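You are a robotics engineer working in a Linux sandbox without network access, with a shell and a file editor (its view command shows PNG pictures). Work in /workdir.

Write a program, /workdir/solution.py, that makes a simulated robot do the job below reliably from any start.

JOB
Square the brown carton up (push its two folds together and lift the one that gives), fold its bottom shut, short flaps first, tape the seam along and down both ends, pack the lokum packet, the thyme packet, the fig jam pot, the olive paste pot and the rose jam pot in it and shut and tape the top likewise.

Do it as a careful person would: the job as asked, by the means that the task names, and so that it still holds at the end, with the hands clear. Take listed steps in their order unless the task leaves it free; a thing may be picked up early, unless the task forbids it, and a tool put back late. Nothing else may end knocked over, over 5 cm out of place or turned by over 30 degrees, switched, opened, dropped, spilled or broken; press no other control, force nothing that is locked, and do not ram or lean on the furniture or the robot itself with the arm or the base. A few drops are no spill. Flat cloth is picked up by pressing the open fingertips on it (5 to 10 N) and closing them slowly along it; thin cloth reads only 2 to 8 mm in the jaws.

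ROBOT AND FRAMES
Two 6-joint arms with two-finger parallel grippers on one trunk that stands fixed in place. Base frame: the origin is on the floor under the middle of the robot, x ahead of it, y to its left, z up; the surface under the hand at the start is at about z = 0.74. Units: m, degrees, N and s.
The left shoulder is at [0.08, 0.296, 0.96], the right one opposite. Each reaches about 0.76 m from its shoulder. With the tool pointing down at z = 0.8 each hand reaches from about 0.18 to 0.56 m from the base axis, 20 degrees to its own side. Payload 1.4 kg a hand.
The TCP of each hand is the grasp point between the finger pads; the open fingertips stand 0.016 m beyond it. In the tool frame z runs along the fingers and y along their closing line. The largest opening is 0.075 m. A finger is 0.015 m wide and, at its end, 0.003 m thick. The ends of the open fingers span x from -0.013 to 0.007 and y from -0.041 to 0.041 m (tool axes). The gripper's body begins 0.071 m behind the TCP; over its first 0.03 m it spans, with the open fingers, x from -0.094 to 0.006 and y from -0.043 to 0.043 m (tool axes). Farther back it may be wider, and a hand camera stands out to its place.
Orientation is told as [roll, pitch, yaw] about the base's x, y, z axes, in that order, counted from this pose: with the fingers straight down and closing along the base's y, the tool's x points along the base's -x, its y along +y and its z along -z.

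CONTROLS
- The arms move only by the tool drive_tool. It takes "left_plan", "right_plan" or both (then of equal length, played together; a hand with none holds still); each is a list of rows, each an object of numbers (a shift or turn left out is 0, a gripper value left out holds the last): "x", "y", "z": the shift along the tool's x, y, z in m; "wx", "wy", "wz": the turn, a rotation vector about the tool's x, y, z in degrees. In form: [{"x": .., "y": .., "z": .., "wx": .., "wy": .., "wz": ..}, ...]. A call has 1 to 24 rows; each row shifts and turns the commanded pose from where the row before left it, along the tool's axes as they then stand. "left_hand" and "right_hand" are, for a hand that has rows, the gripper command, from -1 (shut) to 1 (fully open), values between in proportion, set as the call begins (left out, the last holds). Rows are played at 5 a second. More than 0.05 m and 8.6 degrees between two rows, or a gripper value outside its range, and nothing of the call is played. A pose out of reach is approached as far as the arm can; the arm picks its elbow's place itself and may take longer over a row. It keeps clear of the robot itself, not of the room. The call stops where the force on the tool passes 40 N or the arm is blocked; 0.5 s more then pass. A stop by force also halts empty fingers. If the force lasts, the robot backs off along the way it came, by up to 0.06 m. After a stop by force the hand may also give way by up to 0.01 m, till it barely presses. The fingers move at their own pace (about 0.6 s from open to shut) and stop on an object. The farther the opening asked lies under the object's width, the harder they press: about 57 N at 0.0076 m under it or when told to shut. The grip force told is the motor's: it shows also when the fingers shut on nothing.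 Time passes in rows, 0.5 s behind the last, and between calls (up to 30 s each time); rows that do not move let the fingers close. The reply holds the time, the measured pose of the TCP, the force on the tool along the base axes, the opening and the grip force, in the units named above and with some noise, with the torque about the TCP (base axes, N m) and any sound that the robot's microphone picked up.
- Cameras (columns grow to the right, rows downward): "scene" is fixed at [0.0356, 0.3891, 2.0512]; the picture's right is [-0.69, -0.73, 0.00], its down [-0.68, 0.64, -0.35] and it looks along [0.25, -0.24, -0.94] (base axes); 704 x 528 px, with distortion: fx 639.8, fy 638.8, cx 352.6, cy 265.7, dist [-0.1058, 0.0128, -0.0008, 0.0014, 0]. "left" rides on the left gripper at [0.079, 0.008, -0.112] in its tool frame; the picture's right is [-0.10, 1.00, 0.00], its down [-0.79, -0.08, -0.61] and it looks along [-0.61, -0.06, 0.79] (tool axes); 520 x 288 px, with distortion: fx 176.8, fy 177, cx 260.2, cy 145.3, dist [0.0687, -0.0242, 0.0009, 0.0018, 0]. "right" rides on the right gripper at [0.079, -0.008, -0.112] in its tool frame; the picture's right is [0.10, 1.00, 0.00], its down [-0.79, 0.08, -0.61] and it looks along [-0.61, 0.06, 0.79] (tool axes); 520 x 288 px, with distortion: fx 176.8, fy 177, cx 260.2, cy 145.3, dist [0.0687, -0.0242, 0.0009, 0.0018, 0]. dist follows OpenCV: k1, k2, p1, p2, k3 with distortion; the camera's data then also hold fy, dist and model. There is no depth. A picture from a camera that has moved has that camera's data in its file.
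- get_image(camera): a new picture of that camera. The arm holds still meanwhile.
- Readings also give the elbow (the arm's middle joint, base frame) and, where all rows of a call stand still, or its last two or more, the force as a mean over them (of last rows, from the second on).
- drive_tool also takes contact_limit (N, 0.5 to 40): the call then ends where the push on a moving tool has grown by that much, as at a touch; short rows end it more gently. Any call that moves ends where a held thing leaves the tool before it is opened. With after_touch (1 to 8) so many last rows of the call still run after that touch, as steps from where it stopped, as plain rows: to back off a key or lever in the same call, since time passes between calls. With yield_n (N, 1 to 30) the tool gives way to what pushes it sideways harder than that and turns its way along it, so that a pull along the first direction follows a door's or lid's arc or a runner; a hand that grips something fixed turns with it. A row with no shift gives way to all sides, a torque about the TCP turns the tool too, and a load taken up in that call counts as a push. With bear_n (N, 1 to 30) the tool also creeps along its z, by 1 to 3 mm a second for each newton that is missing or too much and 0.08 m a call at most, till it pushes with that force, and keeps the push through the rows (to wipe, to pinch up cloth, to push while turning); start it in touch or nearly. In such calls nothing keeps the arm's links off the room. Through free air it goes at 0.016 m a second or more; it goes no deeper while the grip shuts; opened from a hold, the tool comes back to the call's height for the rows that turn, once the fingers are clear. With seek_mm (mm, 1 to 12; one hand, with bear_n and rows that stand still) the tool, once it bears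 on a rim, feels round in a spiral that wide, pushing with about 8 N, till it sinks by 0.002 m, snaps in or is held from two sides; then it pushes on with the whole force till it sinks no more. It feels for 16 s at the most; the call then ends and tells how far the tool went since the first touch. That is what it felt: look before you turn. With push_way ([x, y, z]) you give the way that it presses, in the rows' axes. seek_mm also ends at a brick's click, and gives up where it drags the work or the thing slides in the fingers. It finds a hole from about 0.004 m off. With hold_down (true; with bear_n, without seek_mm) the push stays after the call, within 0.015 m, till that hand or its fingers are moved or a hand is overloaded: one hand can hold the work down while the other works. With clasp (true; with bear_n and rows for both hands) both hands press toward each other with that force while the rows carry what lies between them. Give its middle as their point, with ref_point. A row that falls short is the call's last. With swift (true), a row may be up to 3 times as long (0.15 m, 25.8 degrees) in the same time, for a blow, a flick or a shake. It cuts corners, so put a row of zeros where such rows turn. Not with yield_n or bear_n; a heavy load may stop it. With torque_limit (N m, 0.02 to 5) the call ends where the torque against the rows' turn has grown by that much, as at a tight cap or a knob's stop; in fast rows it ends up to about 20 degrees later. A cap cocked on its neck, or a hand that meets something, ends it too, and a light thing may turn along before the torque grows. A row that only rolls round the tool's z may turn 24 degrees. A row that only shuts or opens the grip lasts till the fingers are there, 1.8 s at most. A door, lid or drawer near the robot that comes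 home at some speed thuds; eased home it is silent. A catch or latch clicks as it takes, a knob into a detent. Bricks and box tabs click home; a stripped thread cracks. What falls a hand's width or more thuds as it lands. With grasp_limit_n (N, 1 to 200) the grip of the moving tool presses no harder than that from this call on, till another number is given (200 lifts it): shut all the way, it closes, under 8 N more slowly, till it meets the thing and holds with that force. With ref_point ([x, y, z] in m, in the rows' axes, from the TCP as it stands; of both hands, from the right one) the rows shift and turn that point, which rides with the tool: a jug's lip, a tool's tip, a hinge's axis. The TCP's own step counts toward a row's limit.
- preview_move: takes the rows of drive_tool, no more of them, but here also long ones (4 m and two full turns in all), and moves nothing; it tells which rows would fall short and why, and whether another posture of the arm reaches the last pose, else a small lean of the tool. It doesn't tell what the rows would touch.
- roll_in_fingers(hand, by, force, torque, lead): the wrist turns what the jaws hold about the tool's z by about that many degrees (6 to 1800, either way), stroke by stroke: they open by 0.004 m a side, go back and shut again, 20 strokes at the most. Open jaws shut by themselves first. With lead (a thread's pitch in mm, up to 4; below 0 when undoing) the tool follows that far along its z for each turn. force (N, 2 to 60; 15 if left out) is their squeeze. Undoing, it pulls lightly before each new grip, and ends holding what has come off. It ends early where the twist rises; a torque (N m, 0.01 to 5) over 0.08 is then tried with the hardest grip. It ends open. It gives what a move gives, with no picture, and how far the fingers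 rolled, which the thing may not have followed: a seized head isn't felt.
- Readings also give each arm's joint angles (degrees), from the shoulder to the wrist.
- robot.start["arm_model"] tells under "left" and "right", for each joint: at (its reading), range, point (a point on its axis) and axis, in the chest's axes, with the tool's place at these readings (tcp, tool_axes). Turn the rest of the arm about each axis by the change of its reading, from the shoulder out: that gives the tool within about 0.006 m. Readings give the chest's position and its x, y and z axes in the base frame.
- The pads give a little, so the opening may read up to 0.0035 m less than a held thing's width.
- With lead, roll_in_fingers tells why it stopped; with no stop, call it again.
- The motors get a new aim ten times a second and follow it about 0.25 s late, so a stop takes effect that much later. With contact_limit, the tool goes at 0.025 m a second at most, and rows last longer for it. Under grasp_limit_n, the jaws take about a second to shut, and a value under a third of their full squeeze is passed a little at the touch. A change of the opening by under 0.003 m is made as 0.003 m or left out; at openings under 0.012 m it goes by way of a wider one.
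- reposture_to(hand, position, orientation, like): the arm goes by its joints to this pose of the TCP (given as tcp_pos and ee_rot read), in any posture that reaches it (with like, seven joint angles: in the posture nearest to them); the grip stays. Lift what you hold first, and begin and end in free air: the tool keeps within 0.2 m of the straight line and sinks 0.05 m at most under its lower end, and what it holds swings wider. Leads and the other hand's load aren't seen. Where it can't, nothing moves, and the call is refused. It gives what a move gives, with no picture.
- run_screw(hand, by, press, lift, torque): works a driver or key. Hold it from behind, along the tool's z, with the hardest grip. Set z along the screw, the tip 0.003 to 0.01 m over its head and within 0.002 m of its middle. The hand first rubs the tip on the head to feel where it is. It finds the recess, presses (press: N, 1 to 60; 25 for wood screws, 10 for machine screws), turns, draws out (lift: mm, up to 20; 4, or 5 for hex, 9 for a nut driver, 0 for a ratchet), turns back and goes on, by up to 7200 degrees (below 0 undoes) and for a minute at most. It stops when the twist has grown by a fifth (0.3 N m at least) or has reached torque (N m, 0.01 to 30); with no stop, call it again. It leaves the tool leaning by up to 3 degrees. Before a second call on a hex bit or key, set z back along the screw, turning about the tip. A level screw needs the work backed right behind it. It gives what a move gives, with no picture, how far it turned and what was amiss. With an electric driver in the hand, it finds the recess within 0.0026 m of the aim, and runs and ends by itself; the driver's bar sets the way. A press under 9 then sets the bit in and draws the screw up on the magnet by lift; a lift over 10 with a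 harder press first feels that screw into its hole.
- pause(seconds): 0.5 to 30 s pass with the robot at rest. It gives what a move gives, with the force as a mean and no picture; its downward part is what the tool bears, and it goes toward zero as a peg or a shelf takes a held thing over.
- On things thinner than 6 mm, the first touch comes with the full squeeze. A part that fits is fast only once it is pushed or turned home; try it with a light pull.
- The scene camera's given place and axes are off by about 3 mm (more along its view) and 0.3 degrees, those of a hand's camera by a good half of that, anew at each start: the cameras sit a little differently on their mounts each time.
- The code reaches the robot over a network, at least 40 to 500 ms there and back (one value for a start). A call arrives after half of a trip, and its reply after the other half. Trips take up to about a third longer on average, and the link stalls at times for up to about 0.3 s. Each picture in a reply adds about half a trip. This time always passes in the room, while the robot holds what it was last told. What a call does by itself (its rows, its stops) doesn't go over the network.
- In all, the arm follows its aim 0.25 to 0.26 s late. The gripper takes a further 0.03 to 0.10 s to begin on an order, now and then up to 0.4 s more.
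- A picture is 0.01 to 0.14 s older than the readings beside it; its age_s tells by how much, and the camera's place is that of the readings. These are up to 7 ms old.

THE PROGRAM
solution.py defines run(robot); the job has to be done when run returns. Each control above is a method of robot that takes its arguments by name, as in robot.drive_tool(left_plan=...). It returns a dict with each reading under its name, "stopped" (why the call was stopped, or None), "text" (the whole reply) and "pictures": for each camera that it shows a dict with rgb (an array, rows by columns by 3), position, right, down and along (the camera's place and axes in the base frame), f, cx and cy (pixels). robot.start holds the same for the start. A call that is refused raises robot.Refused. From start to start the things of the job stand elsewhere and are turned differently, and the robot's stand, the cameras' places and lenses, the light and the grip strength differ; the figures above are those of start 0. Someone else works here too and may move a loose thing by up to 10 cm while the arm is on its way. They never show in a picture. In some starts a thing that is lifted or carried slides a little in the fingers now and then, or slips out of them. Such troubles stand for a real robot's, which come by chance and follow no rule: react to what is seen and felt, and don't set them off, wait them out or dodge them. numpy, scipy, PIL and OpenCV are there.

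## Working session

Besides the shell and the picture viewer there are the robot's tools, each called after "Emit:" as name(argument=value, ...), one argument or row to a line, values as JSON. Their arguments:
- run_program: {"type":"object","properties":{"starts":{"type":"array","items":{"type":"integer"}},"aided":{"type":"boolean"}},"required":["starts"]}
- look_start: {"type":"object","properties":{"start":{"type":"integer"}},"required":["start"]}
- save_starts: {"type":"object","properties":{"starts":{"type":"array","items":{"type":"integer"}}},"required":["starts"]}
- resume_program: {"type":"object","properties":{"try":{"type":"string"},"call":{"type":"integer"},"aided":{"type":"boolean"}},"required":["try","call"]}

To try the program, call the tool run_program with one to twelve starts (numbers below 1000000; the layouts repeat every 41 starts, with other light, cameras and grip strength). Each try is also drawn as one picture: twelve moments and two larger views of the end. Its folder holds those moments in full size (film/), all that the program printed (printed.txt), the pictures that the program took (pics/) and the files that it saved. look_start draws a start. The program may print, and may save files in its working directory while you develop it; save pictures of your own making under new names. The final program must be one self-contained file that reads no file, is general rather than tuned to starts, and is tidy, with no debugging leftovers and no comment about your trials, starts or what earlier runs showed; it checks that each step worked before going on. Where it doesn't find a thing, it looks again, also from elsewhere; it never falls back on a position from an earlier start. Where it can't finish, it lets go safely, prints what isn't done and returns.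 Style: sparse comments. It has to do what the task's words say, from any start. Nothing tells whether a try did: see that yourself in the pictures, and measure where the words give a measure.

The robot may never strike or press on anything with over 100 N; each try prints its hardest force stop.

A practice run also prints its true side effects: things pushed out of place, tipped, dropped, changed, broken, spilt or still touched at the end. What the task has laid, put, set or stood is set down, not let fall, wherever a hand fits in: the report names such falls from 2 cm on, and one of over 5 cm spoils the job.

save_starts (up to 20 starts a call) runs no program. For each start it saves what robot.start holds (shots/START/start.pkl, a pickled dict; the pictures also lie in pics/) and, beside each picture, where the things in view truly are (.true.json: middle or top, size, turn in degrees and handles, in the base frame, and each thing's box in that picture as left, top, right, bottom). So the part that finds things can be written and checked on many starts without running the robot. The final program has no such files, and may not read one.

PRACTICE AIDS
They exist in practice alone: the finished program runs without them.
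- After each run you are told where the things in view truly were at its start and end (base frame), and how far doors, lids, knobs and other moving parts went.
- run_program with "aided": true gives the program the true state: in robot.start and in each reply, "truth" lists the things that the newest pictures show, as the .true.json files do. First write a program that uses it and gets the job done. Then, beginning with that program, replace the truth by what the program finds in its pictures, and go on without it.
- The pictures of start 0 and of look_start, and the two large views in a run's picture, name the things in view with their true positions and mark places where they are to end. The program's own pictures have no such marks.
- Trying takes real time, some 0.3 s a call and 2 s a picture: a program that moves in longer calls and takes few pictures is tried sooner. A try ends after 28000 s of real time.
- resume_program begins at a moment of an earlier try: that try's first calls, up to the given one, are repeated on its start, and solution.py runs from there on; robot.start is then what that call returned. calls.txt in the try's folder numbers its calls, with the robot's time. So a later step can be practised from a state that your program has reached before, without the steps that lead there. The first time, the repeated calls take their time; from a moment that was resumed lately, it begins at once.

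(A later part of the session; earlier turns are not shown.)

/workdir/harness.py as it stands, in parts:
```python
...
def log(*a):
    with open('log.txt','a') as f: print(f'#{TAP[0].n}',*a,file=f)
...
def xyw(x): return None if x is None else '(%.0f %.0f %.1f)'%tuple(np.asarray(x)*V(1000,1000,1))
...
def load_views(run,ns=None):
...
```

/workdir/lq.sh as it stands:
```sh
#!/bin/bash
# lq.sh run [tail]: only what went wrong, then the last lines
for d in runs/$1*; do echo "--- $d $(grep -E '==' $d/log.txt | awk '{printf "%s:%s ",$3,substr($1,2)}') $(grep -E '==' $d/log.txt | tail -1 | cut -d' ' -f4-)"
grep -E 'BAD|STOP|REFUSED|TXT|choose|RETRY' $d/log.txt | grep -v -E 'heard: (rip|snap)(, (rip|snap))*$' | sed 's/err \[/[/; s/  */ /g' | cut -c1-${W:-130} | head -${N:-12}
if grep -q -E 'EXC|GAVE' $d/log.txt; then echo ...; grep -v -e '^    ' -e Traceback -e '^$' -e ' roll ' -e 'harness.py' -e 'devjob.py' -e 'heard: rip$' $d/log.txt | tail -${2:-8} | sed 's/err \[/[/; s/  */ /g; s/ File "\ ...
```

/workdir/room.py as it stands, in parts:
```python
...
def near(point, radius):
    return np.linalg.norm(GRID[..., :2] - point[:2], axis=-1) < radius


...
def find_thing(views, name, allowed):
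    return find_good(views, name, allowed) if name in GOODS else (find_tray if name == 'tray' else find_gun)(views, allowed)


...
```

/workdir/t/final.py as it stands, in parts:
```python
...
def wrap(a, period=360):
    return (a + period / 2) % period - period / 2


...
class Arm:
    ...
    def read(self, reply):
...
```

Emit:
run_program(
  starts=[0,2,3,5,6,8,13,14],
  aided=true,
)

```text
start 0: the program ran to its end; ended at 735 s after 315 calls; force stops 0; side effects: w gun is still touched; picture: runs/074_start0/film.png
truly, at the start (base frame, m): brown carton middle [0.411, -0.083, 0.742], turned -114.0 degrees; lokum packet middle [0.434, 0.233, 0.759], turned 68.0 degrees; brown carton inside top [0.37, -0.064, 0.813], turned -114.0 degrees; thyme packet middle [0.479, 0.344, 0.761], turned 68.0 degrees; fig jam pot middle [0.35, 0.235, 0.765], turned 68.0 degrees; olive paste pot middle [0.38, 0.309, 0.765], turned 68.0 degrees; rose jam pot middle [0.41, 0.383, 0.765], turned 68.0 degrees; brown carton left bottom flap middle [0.348, -0.022, 0.748], turned to 0.0 degrees (shut 90.0, open 0.0); brown carton front bottom flap middle [0.332, -0.047, 0.742], turned to 0.0 degrees (shut 90.0, open 0.0); brown carton back bottom flap middle [0.275, -0.175, 0.751], turned to 0.0 degrees (shut 90.0, open 0.0); brown carton left wall middle [0.423, -0.055, 0.748], turned to 2.0 degrees (shut 90.0, open 0.0); brown carton back wall middle [0.354, -0.21, 0.751], turned to 178.0 degrees (shut 90.0, open 0.0); cream gift tray middle [0.421, 0.308, 0.746], turned 68.0 degrees; brown carton left top flap middle [0.499, -0.089, 0.748], turned to 0.0 degrees (shut 90.0, open 0.0); brown carton front top flap middle [0.49, -0.118, 0.742], turned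 to 0.0 degrees (shut 90.0, open 0.0); brown carton back top flap middle [0.433, -0.246, 0.751], turned to 0.0 degrees (shut 90.0, open 0.0)
truly, at the end (base frame, m): brown carton middle [0.383, -0.138, 0.861], turned -35.0 degrees; lokum packet middle [0.434, 0.233, 0.759], turned 68.0 degrees; brown carton inside top [0.423, -0.079, 0.906], turned -35.0 degrees; thyme packet middle [0.479, 0.344, 0.761], turned 68.0 degrees; fig jam pot middle [0.35, 0.235, 0.765], turned 68.0 degrees; olive paste pot middle [0.38, 0.309, 0.765], turned 68.0 degrees; rose jam pot middle [0.41, 0.383, 0.765], turned 68.0 degrees; red tape gun middle [0.425, -0.458, 0.769], turned 41.0 degrees; brown carton left bottom flap middle [0.371, -0.044, 0.909], turned to 89.1 degrees (shut 90.0, open 0.0); brown carton left wall middle [0.342, -0.023, 0.861], turned to 87.2 degrees (shut 90.0, open 0.0); brown carton front bottom flap middle [0.397, -0.117, 0.937], turned to 45.4 degrees (shut 90.0, open 0.0); brown carton back bottom flap middle [0.453, -0.047, 0.934], turned to 53.2 degrees (shut 90.0, open 0.0); brown carton back wall middle [0.47, -0.024, 0.861], turned to 92.8 degrees (shut 90.0, open 0.0); brown carton left top flap middle [0.342, -0.023, 0.779], turned to 0.0 degrees (shut 90.0, open 0.0); brown carton right bottom flap middle [0.481, -0.117, 0.909], turned to 89.5 degrees (shut 90.0, open 0.0); brown carton back top flap middle [0.469, -0.024, 0.775], turned to 1.3 degrees (shut 90.0, open 0.0)
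truly, parts that move: brown carton left bottom flap turns from 90 (shut) to 0 (open) degrees: 0 at the start, 0 to 148.7 on the way, 89.1 at the end; brown carton front bottom flap turns from 90 (shut) to 0 (open) degrees: 0 at the start, -5.2 to 78.4 on the way, 45.4 at the end; brown carton back bottom flap turns from 90 (shut) to 0 (open) degrees: 0 at the start, -2.6 to 90.5 on the way, 53.2 at the end; brown carton left wall turns from 90 (shut) to 0 (open) degrees: 2 at the start, 2 to 115.7 on the way, 87.2 at the end; brown carton back wall turns from 90 (shut) to 0 (open) degrees: 178 at the start, 64.3 to 178 on the way, 92.8 at the end; brown carton left top flap turns from 90 (shut) to 0 (open) degrees: 0 at the start, 0 to 0 on the way, 0 at the end; brown carton front top flap turns from 90 (shut) to 0 (open) degrees: 0 at the start, -0.7 to 1.5 on the way, 1.5 at the end; brown carton back top flap turns from 90 (shut) to 0 (open) degrees: 0 at the start, -4.4 to 1.3 on the way, 1.3 at the end
EXC TypeError("'numpy.float64' object is not callable")

start 2: the program ran to its end; ended at 849 s after 347 calls; force stops 0; side effects: w gifts was pushed out of place; w gun is still touched; picture: runs/074_start2/film.png
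truly, at the start (base frame, m): brown carton middle [0.449, -0.208, 0.742], turned -71.0 degrees; lokum packet middle [0.652, 0.232, 0.759], turned -142.0 degrees; brown carton inside top [0.407, -0.222, 0.813], turned -71.0 degrees; thyme packet middle [0.557, 0.159, 0.761], turned -142.0 degrees; fig jam pot middle [0.724, 0.188, 0.765], turned -142.0 degrees; olive paste pot middle [0.66, 0.14, 0.765], turned -142.0 degrees; rose jam pot middle [0.597, 0.091, 0.765], turned -142.0 degrees; brown carton left bottom flap middle [0.361, -0.206, 0.748], turned to 0.0 degrees (shut 90.0, open 0.0); brown carton front bottom flap middle [0.367, -0.236, 0.742], turned to 0.0 degrees (shut 90.0, open 0.0); brown carton left wall middle [0.439, -0.18, 0.748], turned to 2.0 degrees (shut 90.0, open 0.0); brown carton left top flap middle [0.517, -0.153, 0.748], turned to 0.0 degrees (shut 90.0, open 0.0); brown carton back bottom flap middle [0.413, -0.368, 0.751], turned to 0.0 degrees (shut 90.0, open 0.0); brown carton front top flap middle [0.531, -0.18, 0.742], turned to 0.0 degrees (shut 90.0, open 0.0); brown carton back wall middle [0.494, -0.341, 0.751], turned to 178.0 degrees (shut 90.0, open 0.0); brown carton back top flap middle [0.576, -0.313, 0.751], turned to 0.0 degrees (shut 90.0, open 0.0)
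truly, at the end (base frame, m): brown carton middle [0.381, -0.146, 0.861], turned -36.0 degrees; lokum packet middle [0.585, 0.302, 0.759], turned -102.0 degrees; brown carton inside top [0.423, -0.088, 0.906], turned -36.0 degrees; thyme packet middle [0.559, 0.184, 0.761], turned -102.0 degrees; fig jam pot middle [0.668, 0.314, 0.765], turned -103.0 degrees; olive paste pot middle [0.65, 0.236, 0.765], turned -103.0 degrees; rose jam pot middle [0.633, 0.158, 0.765], turned -103.0 degrees; red tape gun middle [0.506, -0.567, 0.769], turned 30.0 degrees; brown carton left bottom flap middle [0.371, -0.052, 0.909], turned to 89.3 degrees (shut 90.0, open 0.0); brown carton left wall middle [0.343, -0.03, 0.861], turned to 87.2 degrees (shut 90.0, open 0.0); brown carton front bottom flap middle [0.396, -0.126, 0.937], turned to 45.7 degrees (shut 90.0, open 0.0); brown carton back bottom flap middle [0.453, -0.057, 0.933], turned to 53.3 degrees (shut 90.0, open 0.0); brown carton back wall middle [0.47, -0.034, 0.861], turned to 92.8 degrees (shut 90.0, open 0.0); brown carton left top flap middle [0.343, -0.03, 0.779], turned to 0.0 degrees (shut 90.0, open 0.0); brown carton right bottom flap middle [0.48, -0.128, 0.909], turned to 89.4 degrees (shut 90.0, open 0.0); brown carton front top flap middle [0.381, -0.145, 0.775], turned to 1.5 degrees (shut 90.0, open 0.0)
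truly, parts that move: brown carton left bottom flap turns from 90 (shut) to 0 (open) degrees: 0 at the start, -0.1 to 147.2 on the way, 89.3 at the end; brown carton front bottom flap turns from 90 (shut) to 0 (open) degrees: 0 at the start, -2.9 to 78.7 on the way, 45.7 at the end; brown carton left wall turns from 90 (shut) to 0 (open) degrees: 2 at the start, 2 to 115.2 on the way, 87.2 at the end; brown carton left top flap turns from 90 (shut) to 0 (open) degrees: 0 at the start, 0 to 0 on the way, 0 at the end; brown carton back bottom flap turns from 90 (shut) to 0 (open) degrees: 0 at the start, -3.3 to 90.6 on the way, 53.3 at the end; brown carton front top flap turns from 90 (shut) to 0 (open) degrees: 0 at the start, -0.4 to 2.3 on the way, 1.5 at the end; brown carton back wall turns from 90 (shut) to 0 (open) degrees: 178 at the start, 64.8 to 178 on the way, 92.8 at the end; brown carton back top flap turns from 90 (shut) to 0 (open) degrees: 0 at the start, -4.1 to 1 on the way, 0.7 at the end
EXC TypeError("'numpy.float64' object is not callable")

start 3: the program ran to its end; ended at 711 s after 342 calls; force stops 0; side effects: w gifts was pushed out of place; w gun is still touched; picture: runs/074_start3/film.png
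truly, at the start (base frame, m): brown carton middle [0.555, -0.207, 0.742], turned -119.0 degrees; lokum packet middle [0.678, 0.186, 0.759], turned 162.0 degrees; brown carton inside top [0.516, -0.186, 0.813], turned -119.0 degrees; thyme packet middle [0.564, 0.223, 0.761], turned 162.0 degrees; fig jam pot middle [0.683, 0.103, 0.765], turned 162.0 degrees; olive paste pot middle [0.607, 0.127, 0.765], turned 162.0 degrees; rose jam pot middle [0.531, 0.152, 0.765], turned 162.0 degrees; brown carton front bottom flap middle [0.479, -0.165, 0.742], turned to 0.0 degrees (shut 90.0, open 0.0); brown carton back bottom flap middle [0.411, -0.287, 0.751], turned to 0.0 degrees (shut 90.0, open 0.0); brown carton left bottom flap middle [0.497, -0.141, 0.748], turned to 0.0 degrees (shut 90.0, open 0.0); brown carton right bottom flap middle [0.4, -0.316, 0.744], turned to -0.0 degrees (shut 90.0, open 0.0); brown carton back wall middle [0.486, -0.33, 0.751], turned to 178.0 degrees (shut 90.0, open 0.0); brown carton left wall middle [0.569, -0.181, 0.748], turned to 2.0 degrees (shut 90.0, open 0.0); brown carton left top flap middle [0.641, -0.221, 0.748], turned to 0.0 degrees (shut 90.0, open 0.0); brown carton front top flap middle [0.63, -0.25, 0.742], turned to 0.0 degrees (shut 90.0, open 0.0); brown carton back top flap middle [0.562, -0.372, 0.751], turned to 0.0 degrees (shut 90.0, open 0.0)
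truly, at the end (base frame, m): brown carton middle [0.387, -0.139, 0.861], turned -35.0 degrees; lokum packet middle [0.597, 0.233, 0.759], turned 163.0 degrees; brown carton inside top [0.428, -0.08, 0.906], turned -35.0 degrees; thyme packet middle [0.482, 0.268, 0.761], turned 163.0 degrees; fig jam pot middle [0.603, 0.15, 0.765], turned 163.0 degrees; olive paste pot middle [0.527, 0.173, 0.765], turned 163.0 degrees; rose jam pot middle [0.451, 0.197, 0.765], turned 163.0 degrees; red tape gun middle [0.521, -0.563, 0.769], turned 31.0 degrees; brown carton left bottom flap middle [0.375, -0.046, 0.909], turned to 89.3 degrees (shut 90.0, open 0.0); brown carton left wall middle [0.347, -0.024, 0.861], turned to 87.2 degrees (shut 90.0, open 0.0); brown carton front bottom flap middle [0.402, -0.119, 0.937], turned to 45.4 degrees (shut 90.0, open 0.0); brown carton back bottom flap middle [0.458, -0.049, 0.933], turned to 53.3 degrees (shut 90.0, open 0.0); brown carton back wall middle [0.474, -0.025, 0.861], turned to 92.8 degrees (shut 90.0, open 0.0); brown carton right bottom flap middle [0.486, -0.119, 0.909], turned to 89.6 degrees (shut 90.0, open 0.0); brown carton left top flap middle [0.347, -0.024, 0.779], turned to -0.3 degrees (shut 90.0, open 0.0); brown carton front top flap middle [0.388, -0.139, 0.775], turned to 1.5 degrees (shut 90.0, open 0.0)
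truly, parts that move: brown carton front bottom flap turns from 90 (shut) to 0 (open) degrees: 0 at the start, -2.9 to 78.3 on the way, 45.4 at the end; brown carton back bottom flap turns from 90 (shut) to 0 (open) degrees: 0 at the start, -3.3 to 90.5 on the way, 53.3 at the end; brown carton left bottom flap turns from 90 (shut) to 0 (open) degrees: 0 at the start, 0 to 141.7 on the way, 89.3 at the end; brown carton right bottom flap turns from 90 (shut) to 0 (open) degrees: -0 at the start, -0 to 136.3 on the way, 89.6 at the end; brown carton back wall turns from 90 (shut) to 0 (open) degrees: 178 at the start, 66 to 178 on the way, 92.8 at the end; brown carton left wall turns from 90 (shut) to 0 (open) degrees: 2 at the start, 2 to 114 on the way, 87.2 at the end; brown carton left top flap turns from 90 (shut) to 0 (open) degrees: 0 at the start, -0.3 to 0 on the way, -0.3 at the end; brown carton front top flap turns from 90 (shut) to 0 (open) degrees: 0 at the start, -0.3 to 2.1 on the way, 1.5 at the end
EXC TypeError("'numpy.float64' object is not callable")

start 5: the program ran to its end; ended at 696 s after 328 calls; force stops 0; side effects: w gifts was pushed out of place; w gun is still touched; picture: runs/074_start5/film.png
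truly, at the start (base frame, m): lokum packet middle [0.571, 0.251, 0.759], turned 45.0 degrees; brown carton inside top [0.458, -0.014, 0.813], turned -109.0 degrees; thyme packet middle [0.656, 0.335, 0.761], turned 45.0 degrees; fig jam pot middle [0.494, 0.285, 0.765], turned 45.0 degrees; olive paste pot middle [0.551, 0.341, 0.765], turned 45.0 degrees; rose jam pot middle [0.608, 0.398, 0.765], turned 45.0 degrees; brown carton back bottom flap middle [0.373, -0.133, 0.751], turned to 0.0 degrees (shut 90.0, open 0.0); brown carton front bottom flap middle [0.419, -0.001, 0.742], turned to 0.0 degrees (shut 90.0, open 0.0); brown carton left bottom flap middle [0.433, 0.026, 0.748], turned to 0.0 degrees (shut 90.0, open 0.0); brown carton back wall middle [0.455, -0.161, 0.751], turned to 178.0 degrees (shut 90.0, open 0.0); brown carton left wall middle [0.51, -0.001, 0.748], turned to 2.0 degrees (shut 90.0, open 0.0); brown carton back top flap middle [0.536, -0.19, 0.751], turned to 0.0 degrees (shut 90.0, open 0.0); brown carton front top flap middle [0.582, -0.057, 0.742], turned to 0.0 degrees (shut 90.0, open 0.0); brown carton left top flap middle [0.588, -0.028, 0.748], turned to 0.0 degrees (shut 90.0, open 0.0); cream gift tray middle [0.589, 0.325, 0.746], turned 45.0 degrees
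truly, at the end (base frame, m): brown carton middle [0.383, -0.143, 0.861], turned -35.0 degrees; lokum packet middle [0.523, 0.343, 0.759], turned -44.0 degrees; brown carton inside top [0.424, -0.085, 0.906], turned -35.0 degrees; thyme packet middle [0.609, 0.262, 0.761], turned -43.0 degrees; fig jam pot middle [0.551, 0.421, 0.765], turned -43.0 degrees; olive paste pot middle [0.61, 0.367, 0.765], turned -43.0 degrees; rose jam pot middle [0.669, 0.312, 0.765], turned -43.0 degrees; red tape gun middle [0.545, -0.462, 0.769], turned 42.0 degrees; brown carton left bottom flap middle [0.372, -0.049, 0.909], turned to 89.3 degrees (shut 90.0, open 0.0); brown carton left wall middle [0.344, -0.027, 0.861], turned to 87.2 degrees (shut 90.0, open 0.0); brown carton front bottom flap middle [0.398, -0.123, 0.937], turned to 45.1 degrees (shut 90.0, open 0.0); brown carton back bottom flap middle [0.455, -0.053, 0.933], turned to 53.3 degrees (shut 90.0, open 0.0); brown carton back wall middle [0.471, -0.03, 0.861], turned to 92.8 degrees (shut 90.0, open 0.0); brown carton left top flap middle [0.344, -0.027, 0.779], turned to -0.0 degrees (shut 90.0, open 0.0); brown carton right bottom flap middle [0.482, -0.124, 0.909], turned to 89.5 degrees (shut 90.0, open 0.0); brown carton front top flap middle [0.383, -0.142, 0.775], turned to 1.4 degrees (shut 90.0, open 0.0)
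truly, parts that move: brown carton back bottom flap turns from 90 (shut) to 0 (open) degrees: 0 at the start, -3.5 to 90.6 on the way, 53.3 at the end; brown carton front bottom flap turns from 90 (shut) to 0 (open) degrees: 0 at the start, -2.5 to 77.8 on the way, 45.1 at the end; brown carton left bottom flap turns from 90 (shut) to 0 (open) degrees: 0 at the start, 0 to 148.4 on the way, 89.3 at the end; brown carton back wall turns from 90 (shut) to 0 (open) degrees: 178 at the start, 64.6 to 178 on the way, 92.8 at the end; brown carton left wall turns from 90 (shut) to 0 (open) degrees: 2 at the start, 2 to 115.4 on the way, 87.2 at the end; brown carton back top flap turns from 90 (shut) to 0 (open) degrees: 0 at the start, -3.8 to 1.3 on the way, 1.3 at the end; brown carton front top flap turns from 90 (shut) to 0 (open) degrees: 0 at the start, -0.3 to 2.3 on the way, 1.4 at the end; brown carton left top flap turns from 90 (shut) to 0 (open) degrees: 0 at the start, -0.1 to 0 on the way, -0 at the end
EXC TypeError("'numpy.float64' object is not callable")

start 6: the simulator could not run this start; take another

start 8: the program did not end by itself; ended at 188 s after 121 calls; force stops 0; side effects: none; picture: runs/074_start8/film.png
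truly, at the start (base frame, m): brown carton middle [0.303, -0.123, 0.742], turned -87.0 degrees; lokum packet middle [0.338, 0.137, 0.759], turned 19.0 degrees; brown carton inside top [0.258, -0.125, 0.813], turned -87.0 degrees; thyme packet middle [0.452, 0.176, 0.761], turned 19.0 degrees; fig jam pot middle [0.285, 0.201, 0.765], turned 19.0 degrees; olive paste pot middle [0.36, 0.227, 0.765], turned 19.0 degrees; rose jam pot middle [0.436, 0.253, 0.765], turned 19.0 degrees; cream gift tray middle [0.387, 0.196, 0.746], turned 19.0 degrees; brown carton left wall middle [0.301, -0.093, 0.748], turned to 2.0 degrees (shut 90.0, open 0.0); brown carton left top flap middle [0.383, -0.088, 0.748], turned to 0.0 degrees (shut 90.0, open 0.0); brown carton front top flap middle [0.389, -0.118, 0.742], turned to 0.0 degrees (shut 90.0, open 0.0); brown carton left bottom flap middle [0.219, -0.097, 0.748], turned to 0.0 degrees (shut 90.0, open 0.0); brown carton front bottom flap middle [0.216, -0.128, 0.742], turned to 0.0 degrees (shut 90.0, open 0.0); brown carton back wall middle [0.31, -0.262, 0.751], turned to 178.0 degrees (shut 90.0, open 0.0); brown carton back top flap middle [0.397, -0.257, 0.751], turned to 0.0 degrees (shut 90.0, open 0.0); brown carton back bottom flap middle [0.224, -0.267, 0.751], turned to 0.0 degrees (shut 90.0, open 0.0)
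truly, at the end (base frame, m): brown carton middle [0.401, -0.028, 0.742], turned -91.0 degrees; lokum packet middle [0.337, 0.16, 0.759], turned 22.0 degrees; brown carton inside top [0.356, -0.027, 0.814], turned -91.0 degrees; thyme packet middle [0.449, 0.204, 0.761], turned 22.0 degrees; olive paste pot middle [0.355, 0.251, 0.765], turned 22.0 degrees; rose jam pot middle [0.429, 0.281, 0.765], turned 22.0 degrees; brown carton back wall middle [0.4, -0.168, 0.751], turned to 178.0 degrees (shut 90.0, open 0.0); brown carton left wall middle [0.401, 0.002, 0.748], turned to 2.0 degrees (shut 90.0, open 0.0); brown carton right wall middle [0.399, -0.198, 0.744], turned to 2.0 degrees (shut 90.0, open 0.0); brown carton back bottom flap middle [0.313, -0.167, 0.751], turned to 0.0 degrees (shut 90.0, open 0.0); brown carton back top flap middle [0.486, -0.168, 0.751], turned to -1.0 degrees (shut 90.0, open 0.0); brown carton front bottom flap middle [0.315, -0.027, 0.742], turned to -0.0 degrees (shut 90.0, open 0.0); brown carton front top flap middle [0.487, -0.029, 0.742], turned to 0.0 degrees (shut 90.0, open 0.0); brown carton left bottom flap middle [0.319, 0.003, 0.748], turned to 0.4 degrees (shut 90.0, open 0.0); brown carton left top flap middle [0.484, 0.002, 0.748], turned to 0.0 degrees (shut 90.0, open 0.0); brown carton right bottom flap middle [0.317, -0.197, 0.744], turned to -0.0 degrees (shut 90.0, open 0.0)
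truly, parts that move: brown carton left wall turns from 90 (shut) to 0 (open) degrees: 2 at the start, 2 to 2 on the way, 2 at the end; brown carton left top flap turns from 90 (shut) to 0 (open) degrees: 0 at the start, 0 to 0 on the way, 0 at the end; brown carton front top flap turns from 90 (shut) to 0 (open) degrees: 0 at the start, 0 to 0 on the way, 0 at the end; brown carton left bottom flap turns from 90 (shut) to 0 (open) degrees: 0 at the start, 0 to 0.5 on the way, 0.4 at the end; brown carton front bottom flap turns from 90 (shut) to 0 (open) degrees: 0 at the start, 0 to 0 on the way, -0 at the end; brown carton back wall turns from 90 (shut) to 0 (open) degrees: 178 at the start, 178 to 178 on the way, 178 at the end; brown carton back top flap turns from 90 (shut) to 0 (open) degrees: 0 at the start, -1 to 0 on the way, -1 at the end; brown carton back bottom flap turns from 90 (shut) to 0 (open) degrees: 0 at the start, 0 to 0 on the way, 0 at the end

start 13: the simulator could not run this start; take another

start 14: the program ran to its end; ended at 853 s after 459 calls; force stops 0; side effects: w gifts was pushed out of place; picture: runs/074_start14/film.png
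truly, at the start (base frame, m): brown carton middle [0.526, -0.293, 0.742], turned -82.0 degrees; lokum packet middle [0.568, -0.061, 0.759], turned 88.0 degrees; brown carton inside top [0.482, -0.299, 0.813], turned -82.0 degrees; thyme packet middle [0.571, 0.059, 0.761], turned 88.0 degrees; fig jam pot middle [0.489, -0.089, 0.765], turned 88.0 degrees; olive paste pot middle [0.491, -0.009, 0.765], turned 88.0 degrees; rose jam pot middle [0.494, 0.071, 0.765], turned 88.0 degrees; brown carton left bottom flap middle [0.44, -0.274, 0.748], turned to 0.0 degrees (shut 90.0, open 0.0); brown carton front bottom flap middle [0.44, -0.305, 0.742], turned to 0.0 degrees (shut 90.0, open 0.0); brown carton left wall middle [0.522, -0.263, 0.748], turned to 2.0 degrees (shut 90.0, open 0.0); brown carton back bottom flap middle [0.46, -0.443, 0.751], turned to 0.0 degrees (shut 90.0, open 0.0); brown carton left top flap middle [0.604, -0.252, 0.748], turned to 0.0 degrees (shut 90.0, open 0.0); brown carton back wall middle [0.545, -0.431, 0.751], turned to 178.0 degrees (shut 90.0, open 0.0); brown carton front top flap middle [0.612, -0.281, 0.742], turned to 0.0 degrees (shut 90.0, open 0.0); cream gift tray middle [0.53, 0.005, 0.746], turned 88.0 degrees
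truly, at the end (base frame, m): brown carton middle [0.377, -0.144, 0.861], turned -35.0 degrees; lokum packet middle [0.584, 0.231, 0.759], turned 160.0 degrees; brown carton inside top [0.418, -0.085, 0.906], turned -35.0 degrees; thyme packet middle [0.471, 0.272, 0.761], turned 160.0 degrees; fig jam pot middle [0.584, 0.148, 0.765], turned 160.0 degrees; olive paste pot middle [0.509, 0.175, 0.765], turned 160.0 degrees; rose jam pot middle [0.434, 0.203, 0.765], turned 160.0 degrees; red tape gun middle [0.481, -0.614, 0.769], turned 27.0 degrees
truly, parts that move: brown carton left bottom flap turns from 90 (shut) to 0 (open) degrees: 0 at the start, 0 to 145.4 on the way, 89.3 at the end; brown carton front bottom flap turns from 90 (shut) to 0 (open) degrees: 0 at the start, -2.8 to 79.3 on the way, 45.7 at the end; brown carton left wall turns from 90 (shut) to 0 (open) degrees: 2 at the start, 2 to 116.6 on the way, 87.2 at the end; brown carton back bottom flap turns from 90 (shut) to 0 (open) degrees: 0 at the start, -3.4 to 90.6 on the way, 53.3 at the end; brown carton left top flap turns from 90 (shut) to 0 (open) degrees: 0 at the start, 0 to 0 on the way, 0 at the end; brown carton back wall turns from 90 (shut) to 0 (open) degrees: 178 at the start, 63.4 to 178 on the way, 92.8 at the end; brown carton front top flap turns from 90 (shut) to 0 (open) degrees: 0 at the start, -1 to 1.4 on the way, 1.2 at the end; brown carton right bottom flap turns from 90 (shut) to 0 (open) degrees: -0 at the start, -0 to 138.6 on the way, 89.5 at the end
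EXC Trouble(Trouble('the tape gun is not to be taken'))
```

```bash
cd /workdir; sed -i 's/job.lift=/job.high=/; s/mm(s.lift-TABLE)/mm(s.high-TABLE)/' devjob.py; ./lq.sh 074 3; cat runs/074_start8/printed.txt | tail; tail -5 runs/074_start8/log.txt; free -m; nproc
```

```text
--- runs/074_start0 0:59 1:59 2:139 3:209 4:281  t=678 cpu=102 real=1601
...
 steps.py 400, in tape
 steps.py 311, in take_gun
TypeError: 'numpy.float64' object is not callable
--- runs/074_start13 0:61 1:80 2:178 3:236  t=503 cpu=54 real=905
--- runs/074_start14 0:60 1:110 2:230 3:286 4:357  t=665 cpu=118 real=1512
#63 loc tray (530 5 88.0) err (20 -3 -8.0) BAD 
#91 loc tray (507 217 160.0) err (15 1 0.0) BAD 
#360 loc tape (595 -640 -13.0) err (9 15 4.0) BAD 
#384 loc tape (481 -614 27.0) err (68 48 4.8) BAD 
#390 loc tape (481 -614 27.0) err (66 48 5.0) BAD 
#393 RETRY the tape gun is not to be taken tape:400/take_gun:314 o(420 -87 55.1) 87 46,90,53,89 []
#409 loc tape (481 -614 27.0) err (69 48 4.4) BAD 
#415 RETRY the tape gun is not to be taken tape:400/take_gun:314 - []
#428 loc tape (481 -614 27.0) err (68 48 4.8) BAD 
#434 loc tape (481 -614 27.0) err (69 48 5.0) BAD 
#437 RETRY the tape gun is not to be taken tape:400/take_gun:314 - []
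#453 loc tape (481 -614 27.0) err (68 46 4.0) BAD 
...
#459 RETRY the tape gun is not to be taken tape:400/take_gun:314 - []
 steps.py 591, in do
core.Trouble: the tape gun is not to be taken
--- runs/074_start2 0:60 1:104 2:186 3:242 4:313  t=784 cpu=102 real=1643
...
 steps.py 400, in tape
 steps.py 311, in take_gun
TypeError: 'numpy.float64' object is not callable
--- runs/074_start3 0:61 1:84 2:182 3:239 4:310  t=648 cpu=113 real=1471
...
 steps.py 400, in tape
 steps.py 311, in take_gun
TypeError: 'numpy.float64' object is not callable
--- runs/074_start5 0:60 1:83 2:167 3:223 4:294  t=640 cpu=107 real=1531
...
 steps.py 400, in tape
 steps.py 311, in take_gun
TypeError: 'numpy.float64' object is not callable
--- runs/074_start6 0:60 1:84 2:144 3:201  t=462 cpu=50 real=851
--- runs/074_start8 0:61 1:82  t=134 cpu=20 real=170
#104 TXT left hand out of reach, approached as far as the arm can: row 3 (row 3: the arm would meet the robot's body; short by 0.0
#105 TXT left hand out of reach, approached as far as the arm can: row 1 (row 1: the arm would meet the robot's body; short by 0.0
#106 TXT left hand out of reach, approached as far as the arm can: row 1 (row 1: the arm would meet the robot's body; short by 0.0
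#107 TXT left hand out of reach, approached as far as the arm can: row 1 (row 1: the arm would meet the robot's body; short by 0.0
#108 TXT left hand out of reach, approached as far as the arm can: row 1 (row 1: the arm would meet the robot's body; short by 0.0
#109 TXT left hand out of reach, approached as far as the arm can: row 1 (row 1: the arm would meet the robot's body; short by 0.0
#107   TXT left hand out of reach, approached as far as the arm can: row 1 (row 1: the arm would meet the robot's body; short by 0.015 m and 1.0 degrees)
#108   TXT left hand out of reach, approached as far as the arm can: row 1 (row 1: the arm would meet the robot's body; short by 0.02 m and 1.0 degrees)
#109   TXT left hand out of reach, approached as far as the arm can: row 1 (row 1: the arm would meet the robot's body; short by 0.026 m and 1.0 degrees)
#113 note pin 21.7 0.1 3.8 4.8 2.5 -14.3
#117 see open_flat l(400 -98 -0.6) 2 err [-1, -1] [0. 0.]  
               total        used        free      shared  buff/cache   available
Mem:            3984         284        3786          13          76        3700
Swap:              0           0           0
2
```

```bash
cd /workdir; grep -h front runs/074*/log.txt | grep rear; cat pn.py; grep -n -E 'loc|RETRY|recov' runs/074_start14/log.txt | head -30 | cut -c1-120; python pn.py 074_start14 3 500 360 384 390 63
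```

```text
#59 front 174 rear 582 flat (387 -149 -24.1) l(382 -147 -24.1) 2
#61 front 222 rear 604 flat (426 -323 -26.3) l(420 -318 -26.1) 2
#60 front 318 rear 755 flat (545 -362 8.1) l(536 -362 7.9) 2
#60 front 262 rear 679 flat (468 -272 19.0) l(472 -274 18.9) 2
#61 front 310 rear 730 flat (517 -269 -29.0) l(520 -268 -29.2) 2
#60 front 270 rear 666 flat (480 -95 -19.1) l(478 -95 -19.1) 2
#60 front 166 rear 557 flat (393 -233 3.1) l(393 -234 3.1) 2
#61 front 130 rear 521 flat (305 -193 3.3) l(306 -193 3.2) 2
# pn.py run cols width n1 n2:crop ... : pictures by CALL number
import sys,glob,os,pickle,cv2,numpy as np
sys.path.insert(0,'/workdir'); import harness
from dev import save,sheet
d=sorted(glob.glob(f'/workdir/runs/{sys.argv[1]}*'))[-1]; S=pickle.load(open(d+'/shots.pkl','rb')); F=sorted(glob.glob(d+'/pics/*.png'),key=lambda f:int(os.path.basename(f).split('_')[0]))[-len(S):]
ims=[]
for a in sys.argv[4:]:
    n,_,c=a.partition(':')
    if n[0]=='f': f=sorted(glob.glob(f'{d}/film/{n[1:]}*.png'))[0]; cam='scene'
    else: k=min(range(len(S)),key=lambda k:abs(S[k]['n']-int(n))); f=F[k]; cam=S[k]['camera']; n=str(S[k]['n'])+cam[0]
    im=cv2.imread(f)[...,::-1]
    if cam!='scene': im=im[::-1,::-1]
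    if c=='c': c='330,130,570,330' if cam=='scene' else '100,60,420,288'
    if c: x0,y0,x1,y1=map(int,c.split(',')); im=im[y0:y1,x0:x1]
    k=float(sys.argv[3])/im.shape[1]; im=cv2.resize(np.ascontiguousarray(im),None,fx=k,fy=k,interpolation=cv2.INTER_CUBIC if k>1 else cv2.INTER_AREA)
    im=(255*(im/255.)**.75).astype(np.uint8); cv2.putText(im,n,(4,14),0,.5,(0,255,255),1); ims.append(im)
save('/workdir/v/a.png',sheet(ims,int(sys.argv[2])))
1:#57 loc tape  (595 -640 -13.0) err (10 10 0.2)  old
2:#57 loc lokum (568 -61 88.0) err (8 -0 1.0)  
3:#60 loc tray (530 5 88.0) err (8 1 0.0)  
4:#60 loc lokum (568 -61 88.0) err (8 1 2.0)  
5:#60 loc thyme (571 59 88.0) err (7 1 2.0)  
6:#60 loc fig j (489 -89 88.0) err (3 3 0.0)  
7:#60 loc olive (491 -9 88.0) err (6 3 0.0)  
8:#60 loc rose  (494 71 88.0) err (5 2 0.0)  
11:#63 loc tray (530 5 88.0) err (20 -3 -8.0) BAD 
12:#66 loc tray (530 5 88.0) err (4 1 0.0)  
13:#69 loc tray (530 5 88.0) err (8 1 0.0)  
14:#88 loc tray (507 217 160.0) err (11 9 -4.0)  
15:#91 loc tray (507 217 160.0) err (15 1 0.0) BAD 
16:#110 loc tray (509 216 160.0) err (13 2 0.0)  
71:#360 loc tape  (595 -640 -13.0) err (9 15 4.0) BAD 
72:#380 loc tape  (481 -614 27.0) err (2 9 2.5)  
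73:#384 loc tape  (481 -614 27.0) err (68 48 4.8) BAD 
74:#387 loc tape  (481 -614 27.0) err (5 4 -2.0)  
75:#390 loc tape  (481 -614 27.0) err (66 48 5.0) BAD 
76:#393 RETRY the tape gun is not to be taken tape:400/take_gun:314 o(420 -87 55.1) 87 46,90,53,89 []
77:#403 recovered o(425 -84 54.9) 88 44,88,53,92 true o(420 -87 55.1) 87 46,90,53,89
78:#406 loc tape  (481 -614 27.0) err (6 6 -3.2)  
79:#409 loc tape  (481 -614 27.0) err (69 48 4.4) BAD 
80:#412 loc tape  (481 -614 27.0) err (5 4 -2.4)  
81:#415 RETRY the tape gun is not to be taken tape:400/take_gun:314 - []
82:#425 recovered o(425 -84 54.9) 88 44,88,53,92 true o(420 -87 55.1) 87 46,90,53,89
83:#428 loc tape  (481 -614 27.0) err (68 48 4.8) BAD 
84:#431 loc tape  (481 -614 27.0) err (4 7 -5.8)  
85:#434 loc tape  (481 -614 27.0) err (69 48 5.0) BAD 
86:#437 RETRY the tape gun is not to be taken tape:400/take_gun:314 - []
```

View /workdir/v/a.png

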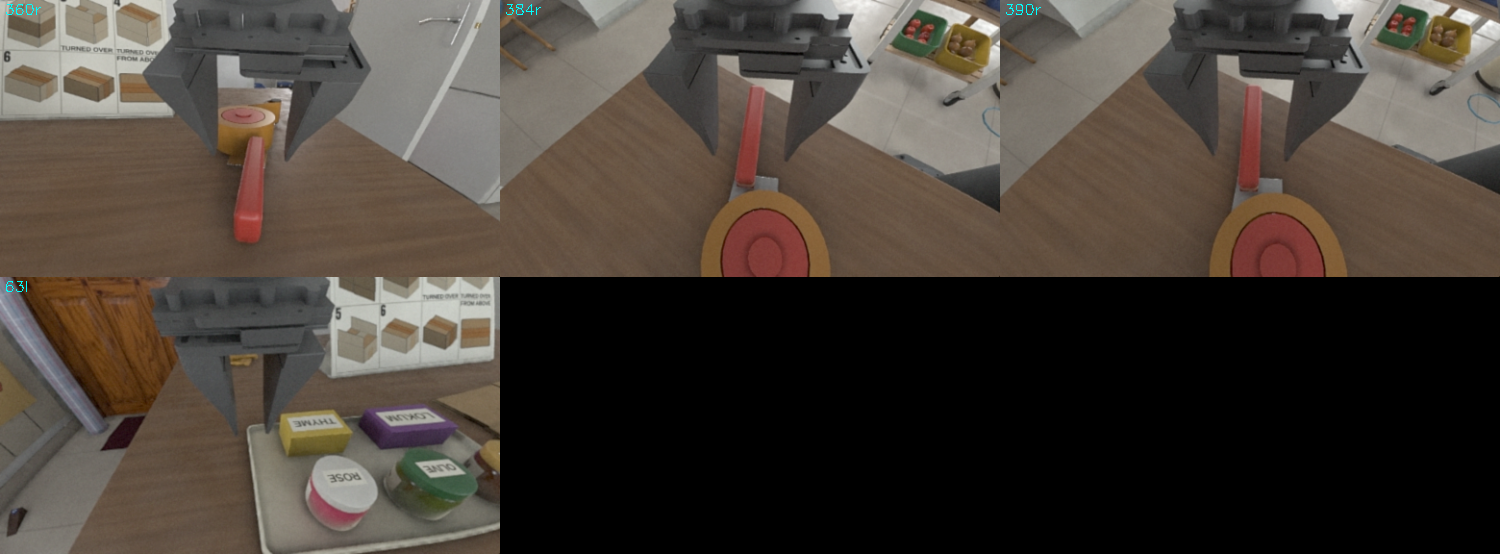

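```bash
cd /workdir; sed -n 8,100p sight.py; sed -n 204,283p sight.py; cat t/q1.py
```

```text
def tones(rgb):
    """Brightness, redness and yellowness."""
    r, g, b = np.moveaxis(np.log(rgb + np.float32(3)), -1, 0)
    return np.stack([(r + g + b) / 3, r - b, g - (r + b) / 2], -1)


def over(x, level, soft):
    return np.clip(0.5 + (x - level) / (2 * soft), 0, 1)


def under(x, level, soft):
    return 1 - over(x, level, soft)


def card_colour(light, red, yellow):
    doubt = np.maximum(over(red, 0.4, 0.1), under(light, -1.1, 0.2))
    return 0.5 * doubt + (1 - doubt) * over(red, -0.2, 0.06) * over(yellow, 0.035, 0.025) * under(yellow, 0.22, 0.04)


# Each takes brightness, redness and yellowness, counted from those of the table.
COLOURS = {
    'card': card_colour,
    'wood': lambda light, red, yellow: over(red, -0.3, 0.06) * under(red, 0.22, 0.06) * under(abs(yellow), 0.04, 0.02),
    'pale': lambda light, red, yellow: over(light, 0.3, 0.15) * under(red, -0.2, 0.06) * under(abs(yellow - 0.04), 0.08, 0.03),
    'white': lambda light, red, yellow: over(light, 0.66, 0.12) * under(red, -0.35, 0.05) * under(abs(yellow - 0.015), 0.04, 0.02),
    'purple': lambda light, red, yellow: under(yellow, -0.22, 0.12) * under(red, -0.25, 0.15),
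    'yellow': lambda light, red, yellow: over(yellow - 0.3 * red, 0.15, 0.04) * over(red, 0.1, 0.2),
    'green': lambda light, red, yellow: over(yellow, 0.17, 0.08) * under(red - yellow, -0.5, 0.1),
    'amber': lambda light, red, yellow: over(yellow, 0.11, 0.04) * under(yellow - 0.3 * red, 0.15, 0.03) * over(red, 0.02, 0.1),
    'pink': lambda light, red, yellow: under(yellow, -0.12, 0.06) * over(red, -0.2, 0.1),
    'red': lambda light, red, yellow: under(yellow, -0.18, 0.1) * over(red, 0.1, 0.15),
    'orange': lambda light, red, yellow: over(red, 0.25, 0.1) * over(yellow, -0.12, 0.1),
}
LABELLED = ('purple', 'yellow', 'green')


def lookup(image, uv, outside=0):
    flat = np.float32(uv).reshape(-1, uv.shape[-2], 2)
    out = cv2.remap(image, flat, None, cv2.INTER_LINEAR, borderValue=[outside] * 4)
    return out.reshape(uv.shape[:-1] + image.shape[2:])


class View:
    """A picture with its camera's true pose; `free` is 0 where the robot hides the room."""

    def __init__(self, camera, picture, pose, balls, wood):
        self.camera, self.pose, self.rgb, self.wood = camera, pose, picture['rgb'], wood
        self.f = V(picture['f'], picture.get('fy', picture['f']))
        self.centre = V(picture['cx'], picture['cy'])
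        self.lens = np.array(picture.get('dist', np.zeros(5)), float)
        self.matrix = np.array([[self.f[0], 0, self.centre[0]], [0, self.f[1], self.centre[1]], [0, 0, 1]])
        self.tone = tones(cv2.GaussianBlur(self.rgb.astype(np.float32), (0, 0), 0.7))
        robot = np.zeros(self.rgb.shape[:2], np.uint8)
        for ball in balls:
            ray = ball[:3] - pose.p
            if np.linalg.norm(ray) > 1.5 * ball[3] + 0.012 and ray @ pose.R[:, 2] > 0.02:
                across = axes(ray, x=V(0.36, 0.48, 0.8))[:, :2] * (1.15 * ball[3] + 0.006 + 0.012 * np.linalg.norm(ray))
                rim = self.project(ball[:3] + np.array([across @ V(cosd(a), sind(a)) for a in range(0, 360, 30)]), True)
                cv2.fillConvexPoly(robot, np.int32(rim), 1)
        grey = ndi.binary_opening(cv2.GaussianBlur(self.tone[..., 1], (0, 0), 1) < 0.3) | (self.tone[..., 0] < 2.6)
        self.free = np.float32(~ndi.binary_dilation((robot > 0) & grey, iterations=3))
        self.free[[0, 1, -2, -1]] = self.free[:, [0, 1, -2, -1]] = 0
        self.kept = {}

    def project(self, points, clamp=False):
        local = (points - self.pose.p) @ self.pose.R
        xy = local[..., :2] / np.maximum(local[..., 2:], 1e-3)
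        r2 = (xy ** 2).sum(-1, keepdims=True)
        k1, k2, p1, p2, k3 = self.lens
        near = np.minimum(r2, 3.0)
        bent = xy * (1 + near * (k1 + near * (k2 + near * k3)))
        bent = bent + (r2 < 3) * (2 * xy * (xy @ V(p2, p1))[..., None] + near * V(p2, p1))
        uv = np.clip(bent * self.f + self.centre, -4000, 4000)
        return uv if clamp else np.where(local[..., 2:] > 0.02, uv, -99)

    def rays(self, uv):
        flat = cv2.undistortPointsIter(np.float64(uv).reshape(-1, 1, 2), self.matrix, self.lens, None, None, (3, 30, 1e-9))
        local = np.column_stack([flat.reshape(-1, 2), np.ones(len(flat))])
        return local / np.linalg.norm(local, axis=1, keepdims=True)

    def vote(self, kind):
        """From -1 to 1: whether each pixel has the colour of that kind of thing."""
        if kind not in self.kept:
            tone = self.tone - self.wood[self.camera]
            if kind in ('card', 'wood'):
                tone[..., 2] = cv2.GaussianBlur(tone[..., 2], (0, 0), 1.2)
            vote = np.float32(COLOURS[kind](*np.moveaxis(tone, -1, 0)) * 2 - 1) * self.free
            if kind in LABELLED:
                for blob in cv2.findContours(np.uint8(vote > 0.3), cv2.RETR_EXTERNAL, cv2.CHAIN_APPROX_SIMPLE)[0]:
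                    if len(blob) > 6:
                        cv2.fillConvexPoly(vote, cv2.convexHull(blob), 1)
            self.kept[kind] = vote
        return self.kept[kind]
def ring(centre, radius, *heights):
    a = np.arange(0, 360, 20)
    return np.vstack([np.column_stack([radius * cosd(a), radius * sind(a), 0 * a + z]) for z in heights]) + centre


def overlap(views, parts):
    """The votes inside the parts' outlines, and the pixels seen there. A part is a colour and its convex lumps."""
    votes = seen = 0
    for view, (kind, lumps) in product(views, parts):
        hulls = [uv for uv in view.project(np.array(lumps)) if (uv != -99).all()]
        if not hulls:
            continue
        low = np.int32(np.maximum(np.min(hulls, axis=(0, 1)), 0))
        high = np.int32(np.minimum(np.max(hulls, axis=(0, 1)) + 2, view.free.shape[::-1]))
        if (high > low).all():
            mask = np.zeros((high - low)[::-1], np.uint8)
            for uv in hulls:
                cv2.fillConvexPoly(mask, cv2.convexHull(np.int32(16 * (uv - low))), 1, shift=4)
            window = np.s_[low[1]:high[1], low[0]:high[0]]
            votes += cv2.sumElems(view.vote(kind)[window] * mask)[0]
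            seen += cv2.sumElems(view.free[window] * mask)[0]
    return votes, seen


def climb(score, x, step, halvings=4):
    x, step = np.array(x, float), np.array(step, float)
    best = score(x)
    for _ in range(halvings + 1):
        for _ in range(15):
            before = best
            for move in np.vstack([np.diag(step), -np.diag(step)]):
                while (new := score(x + move)) > best:
                    x, best = x + move, new
            if best == before:
                break
        step = step / 2
    return x, best


CELL = 0.004
GRID = np.stack(np.meshgrid(np.arange(0.05, 1.05, CELL), np.arange(-0.95, 0.85, CELL), [0.0], indexing='ij'), -1)[:, :, 0]


def chart(views, kind, height):
    """The votes for a colour over the table, as seen at that height."""
    points = GRID + (TABLE + height) * Z
    votes, weights = 0, 1e-4
    for view in views:
        uv, way = view.project(points), view.pose.p - points
        far = np.linalg.norm(way, axis=-1)
        weight = (np.maximum(way[..., 2], 0) / far) ** 2 * np.minimum(view.f[0] / far / 500, 1) ** 2
        votes, weights = votes + weight * lookup(view.vote(kind), uv), weights + weight * lookup(view.free, uv)
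    return np.float32(votes / (weights + 0.01))


def search(layers, yaws, allowed=1):
    """Where flat patterns fit their charts best. A layer is a chart and a function from x, y to weights."""
    x, y = np.meshgrid(*[np.arange(-62, 63) * CELL] * 2, indexing='ij')
    best = (-np.inf,)
    for yaw in yaws:
        total = 0
        for votes, pattern in layers:
            kernel = np.float32(pattern(x * cosd(yaw) + y * sind(yaw), y * cosd(yaw) - x * sind(yaw)))
            total = total + cv2.filter2D(votes, -1, kernel / np.abs(kernel).sum(), borderType=cv2.BORDER_CONSTANT)
        total = np.where(allowed, total / len(layers), -2)
        cell = np.unravel_index(total.argmax(), total.shape)
        best = max(best, (total[cell], *GRID[cell][:2], yaw))
    return V(*best[1:]), best[0]


def patch(x, y, half_x, half_y, rim=0.0):
    """1 inside a rectangle, and as much in all below 0 on a rim round it."""
    inside = (abs(x) < half_x) & (abs(y) < half_y)
    around = (abs(x) < half_x + rim) & (abs(y) < half_y + rim) & ~inside
    return inside / inside.sum() - around / max(around.sum(), 1)


def spot(x, y, radius, rim):
    inside, around = np.hypot(x, y) < radius, abs(np.hypot(x, y) - radius - rim / 2) < rim / 2
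    return inside / inside.sum() - around / around.sum()
import sys; sys.path.insert(0,'/workdir'); sys.path.insert(0,'/workdir/t')
from p0 import *
for d in sorted(glob.glob('runs/07[12]*')+glob.glob('runs/05[89]*')):
    run=d[5:]; S=pickle.load(open(d+'/shots.pkl','rb')); n0=int([l for l in open(d+'/log.txt') if '== 0' in l][0].split()[0][1:]); ns=[s['n'] for s in S if s['n']<=n0]
    try: views=load_views(run,ns)
    except Exception as e: print(run,'no pics'); continue
    T={k:t for v in views for k,t in v.truth.items()}; out=[]
    for name in GOODS:
        t=V(*T[name]['centre'][:2],T[name]['yaw'])
        for vs,r in ([(views[:-2],.36)] if 'lokum' in name else [])+[(views[-2:],.16),(views[-1:],.16),(views[-2:-1],.16)]:
            x=find_good(vs,name,near(t,r))
            if x is None: out.append(f'{name[:3]}{len(vs)}{vs[-1].camera[0]}:None'); continue
            e=x-t; e[2]=wrap(e[2],180)*('pot' not in name)
            if np.hypot(*e[:2])>.011 or abs(e[2])>4: out.append(f'{name[:3]}{len(vs)}{vs[-1].camera[0]}:{xyw(e)}')
    print(run,*out)
```

```bash
cd /workdir; cat > t/q2.py <<'EOF'
import sys; sys.path.insert(0,'/workdir'); sys.path.insert(0,'/workdir/t')
from harness import *
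import room
key=sys.argv[1]; name={'tape':'tape gun','tray':'tray'}[key]; E=[]
for d in sorted(sum([glob.glob(f'runs/{p}*') for p in sys.argv[2:]],[])):
    run=d[5:]; out=[]
    if not os.path.exists(d+'/shots.pkl'): continue
    L=[(int(m[1]),V(*map(float,m[2].split()))/V(1000,1000,1)) for m in re.finditer(r'#(\d+) loc %s +\((.*?)\) err.*?\) +(BAD)? ?$'%key,open(d+'/log.txt').read(),re.M) if int(m[1])>61]
    try: views=load_views(run,[k for n,_ in L for k in (n-1,n)])
    except Exception as e: print(run,'no pics'); continue
    for n,t in L:
        vs=[v for v in views if v.n in (n-1,n)]
        if len(vs)<2: continue
        x=find_thing(vs,name,near(t,.14))
        if x is None: out.append(f'{n}:None'); continue
        e=x-t; e[2]=wrap(e[2],360 if key=='tape' else 180); E.append(e)
        if np.hypot(*e[:2])>.013 or abs(e[2])>4: out.append(f'{n}:{xyw(e)}')
    print(run,len(L),*out)
E=np.array(E); print(len(E),xyw(np.median(E,0)),xyw(np.percentile(abs(E-np.median(E,0)),90,axis=0)))
EOF
OMP_NUM_THREADS=1 python t/q2.py tape 069 07;  OMP_NUM_THREADS=1 python t/q2.py tray 05 06 07 | grep -v 'no pics' | grep -v ' 0$'
```

```text
069_start34 3
070_start34 0
071_start13 0
071_start22 0
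071_start4 0
071_start7 0
072_start13 3
072_start22 3
072_start4 3 276:(1 14 0.4)
072_start7 3
073_start7 3
074_start0 3
074_start13 no pics
074_start14 14 360:(9 15 4.0) 384:(68 48 4.8) 390:(66 48 5.0) 409:(69 48 4.4) 428:(68 48 4.8) 431:(4 7 -5.8) 434:(69 48 5.0) 453:(68 46 4.0)
074_start2 3 316:(-8 11 2.0)
074_start3 3
074_start5 3
074_start6 no pics
074_start8 no pics
44 (0 6 0.8) (67 41 4.0)
057_start10 2
057_start13 2 64:(12 -8 3.0) 83:(15 -5 4.0)
058_start1 3
059_start13 2 64:(12 -8 3.0) 84:(13 -5 4.0)
071_start13 2 64:(12 -8 3.0) 84:(13 -6 4.0)
071_start22 2
072_start13 4 86:(12 -7 3.0)
072_start22 2
074_start14 6 63:(20 -3 -8.0) 88:(11 9 -4.0) 91:(15 1 0.0) 110:(13 2 0.0)
074_start2 4 82:(0 -8 -6.0)
074_start3 2
074_start5 2
33 (4 -3 0.0) (11 5 4.0)
```

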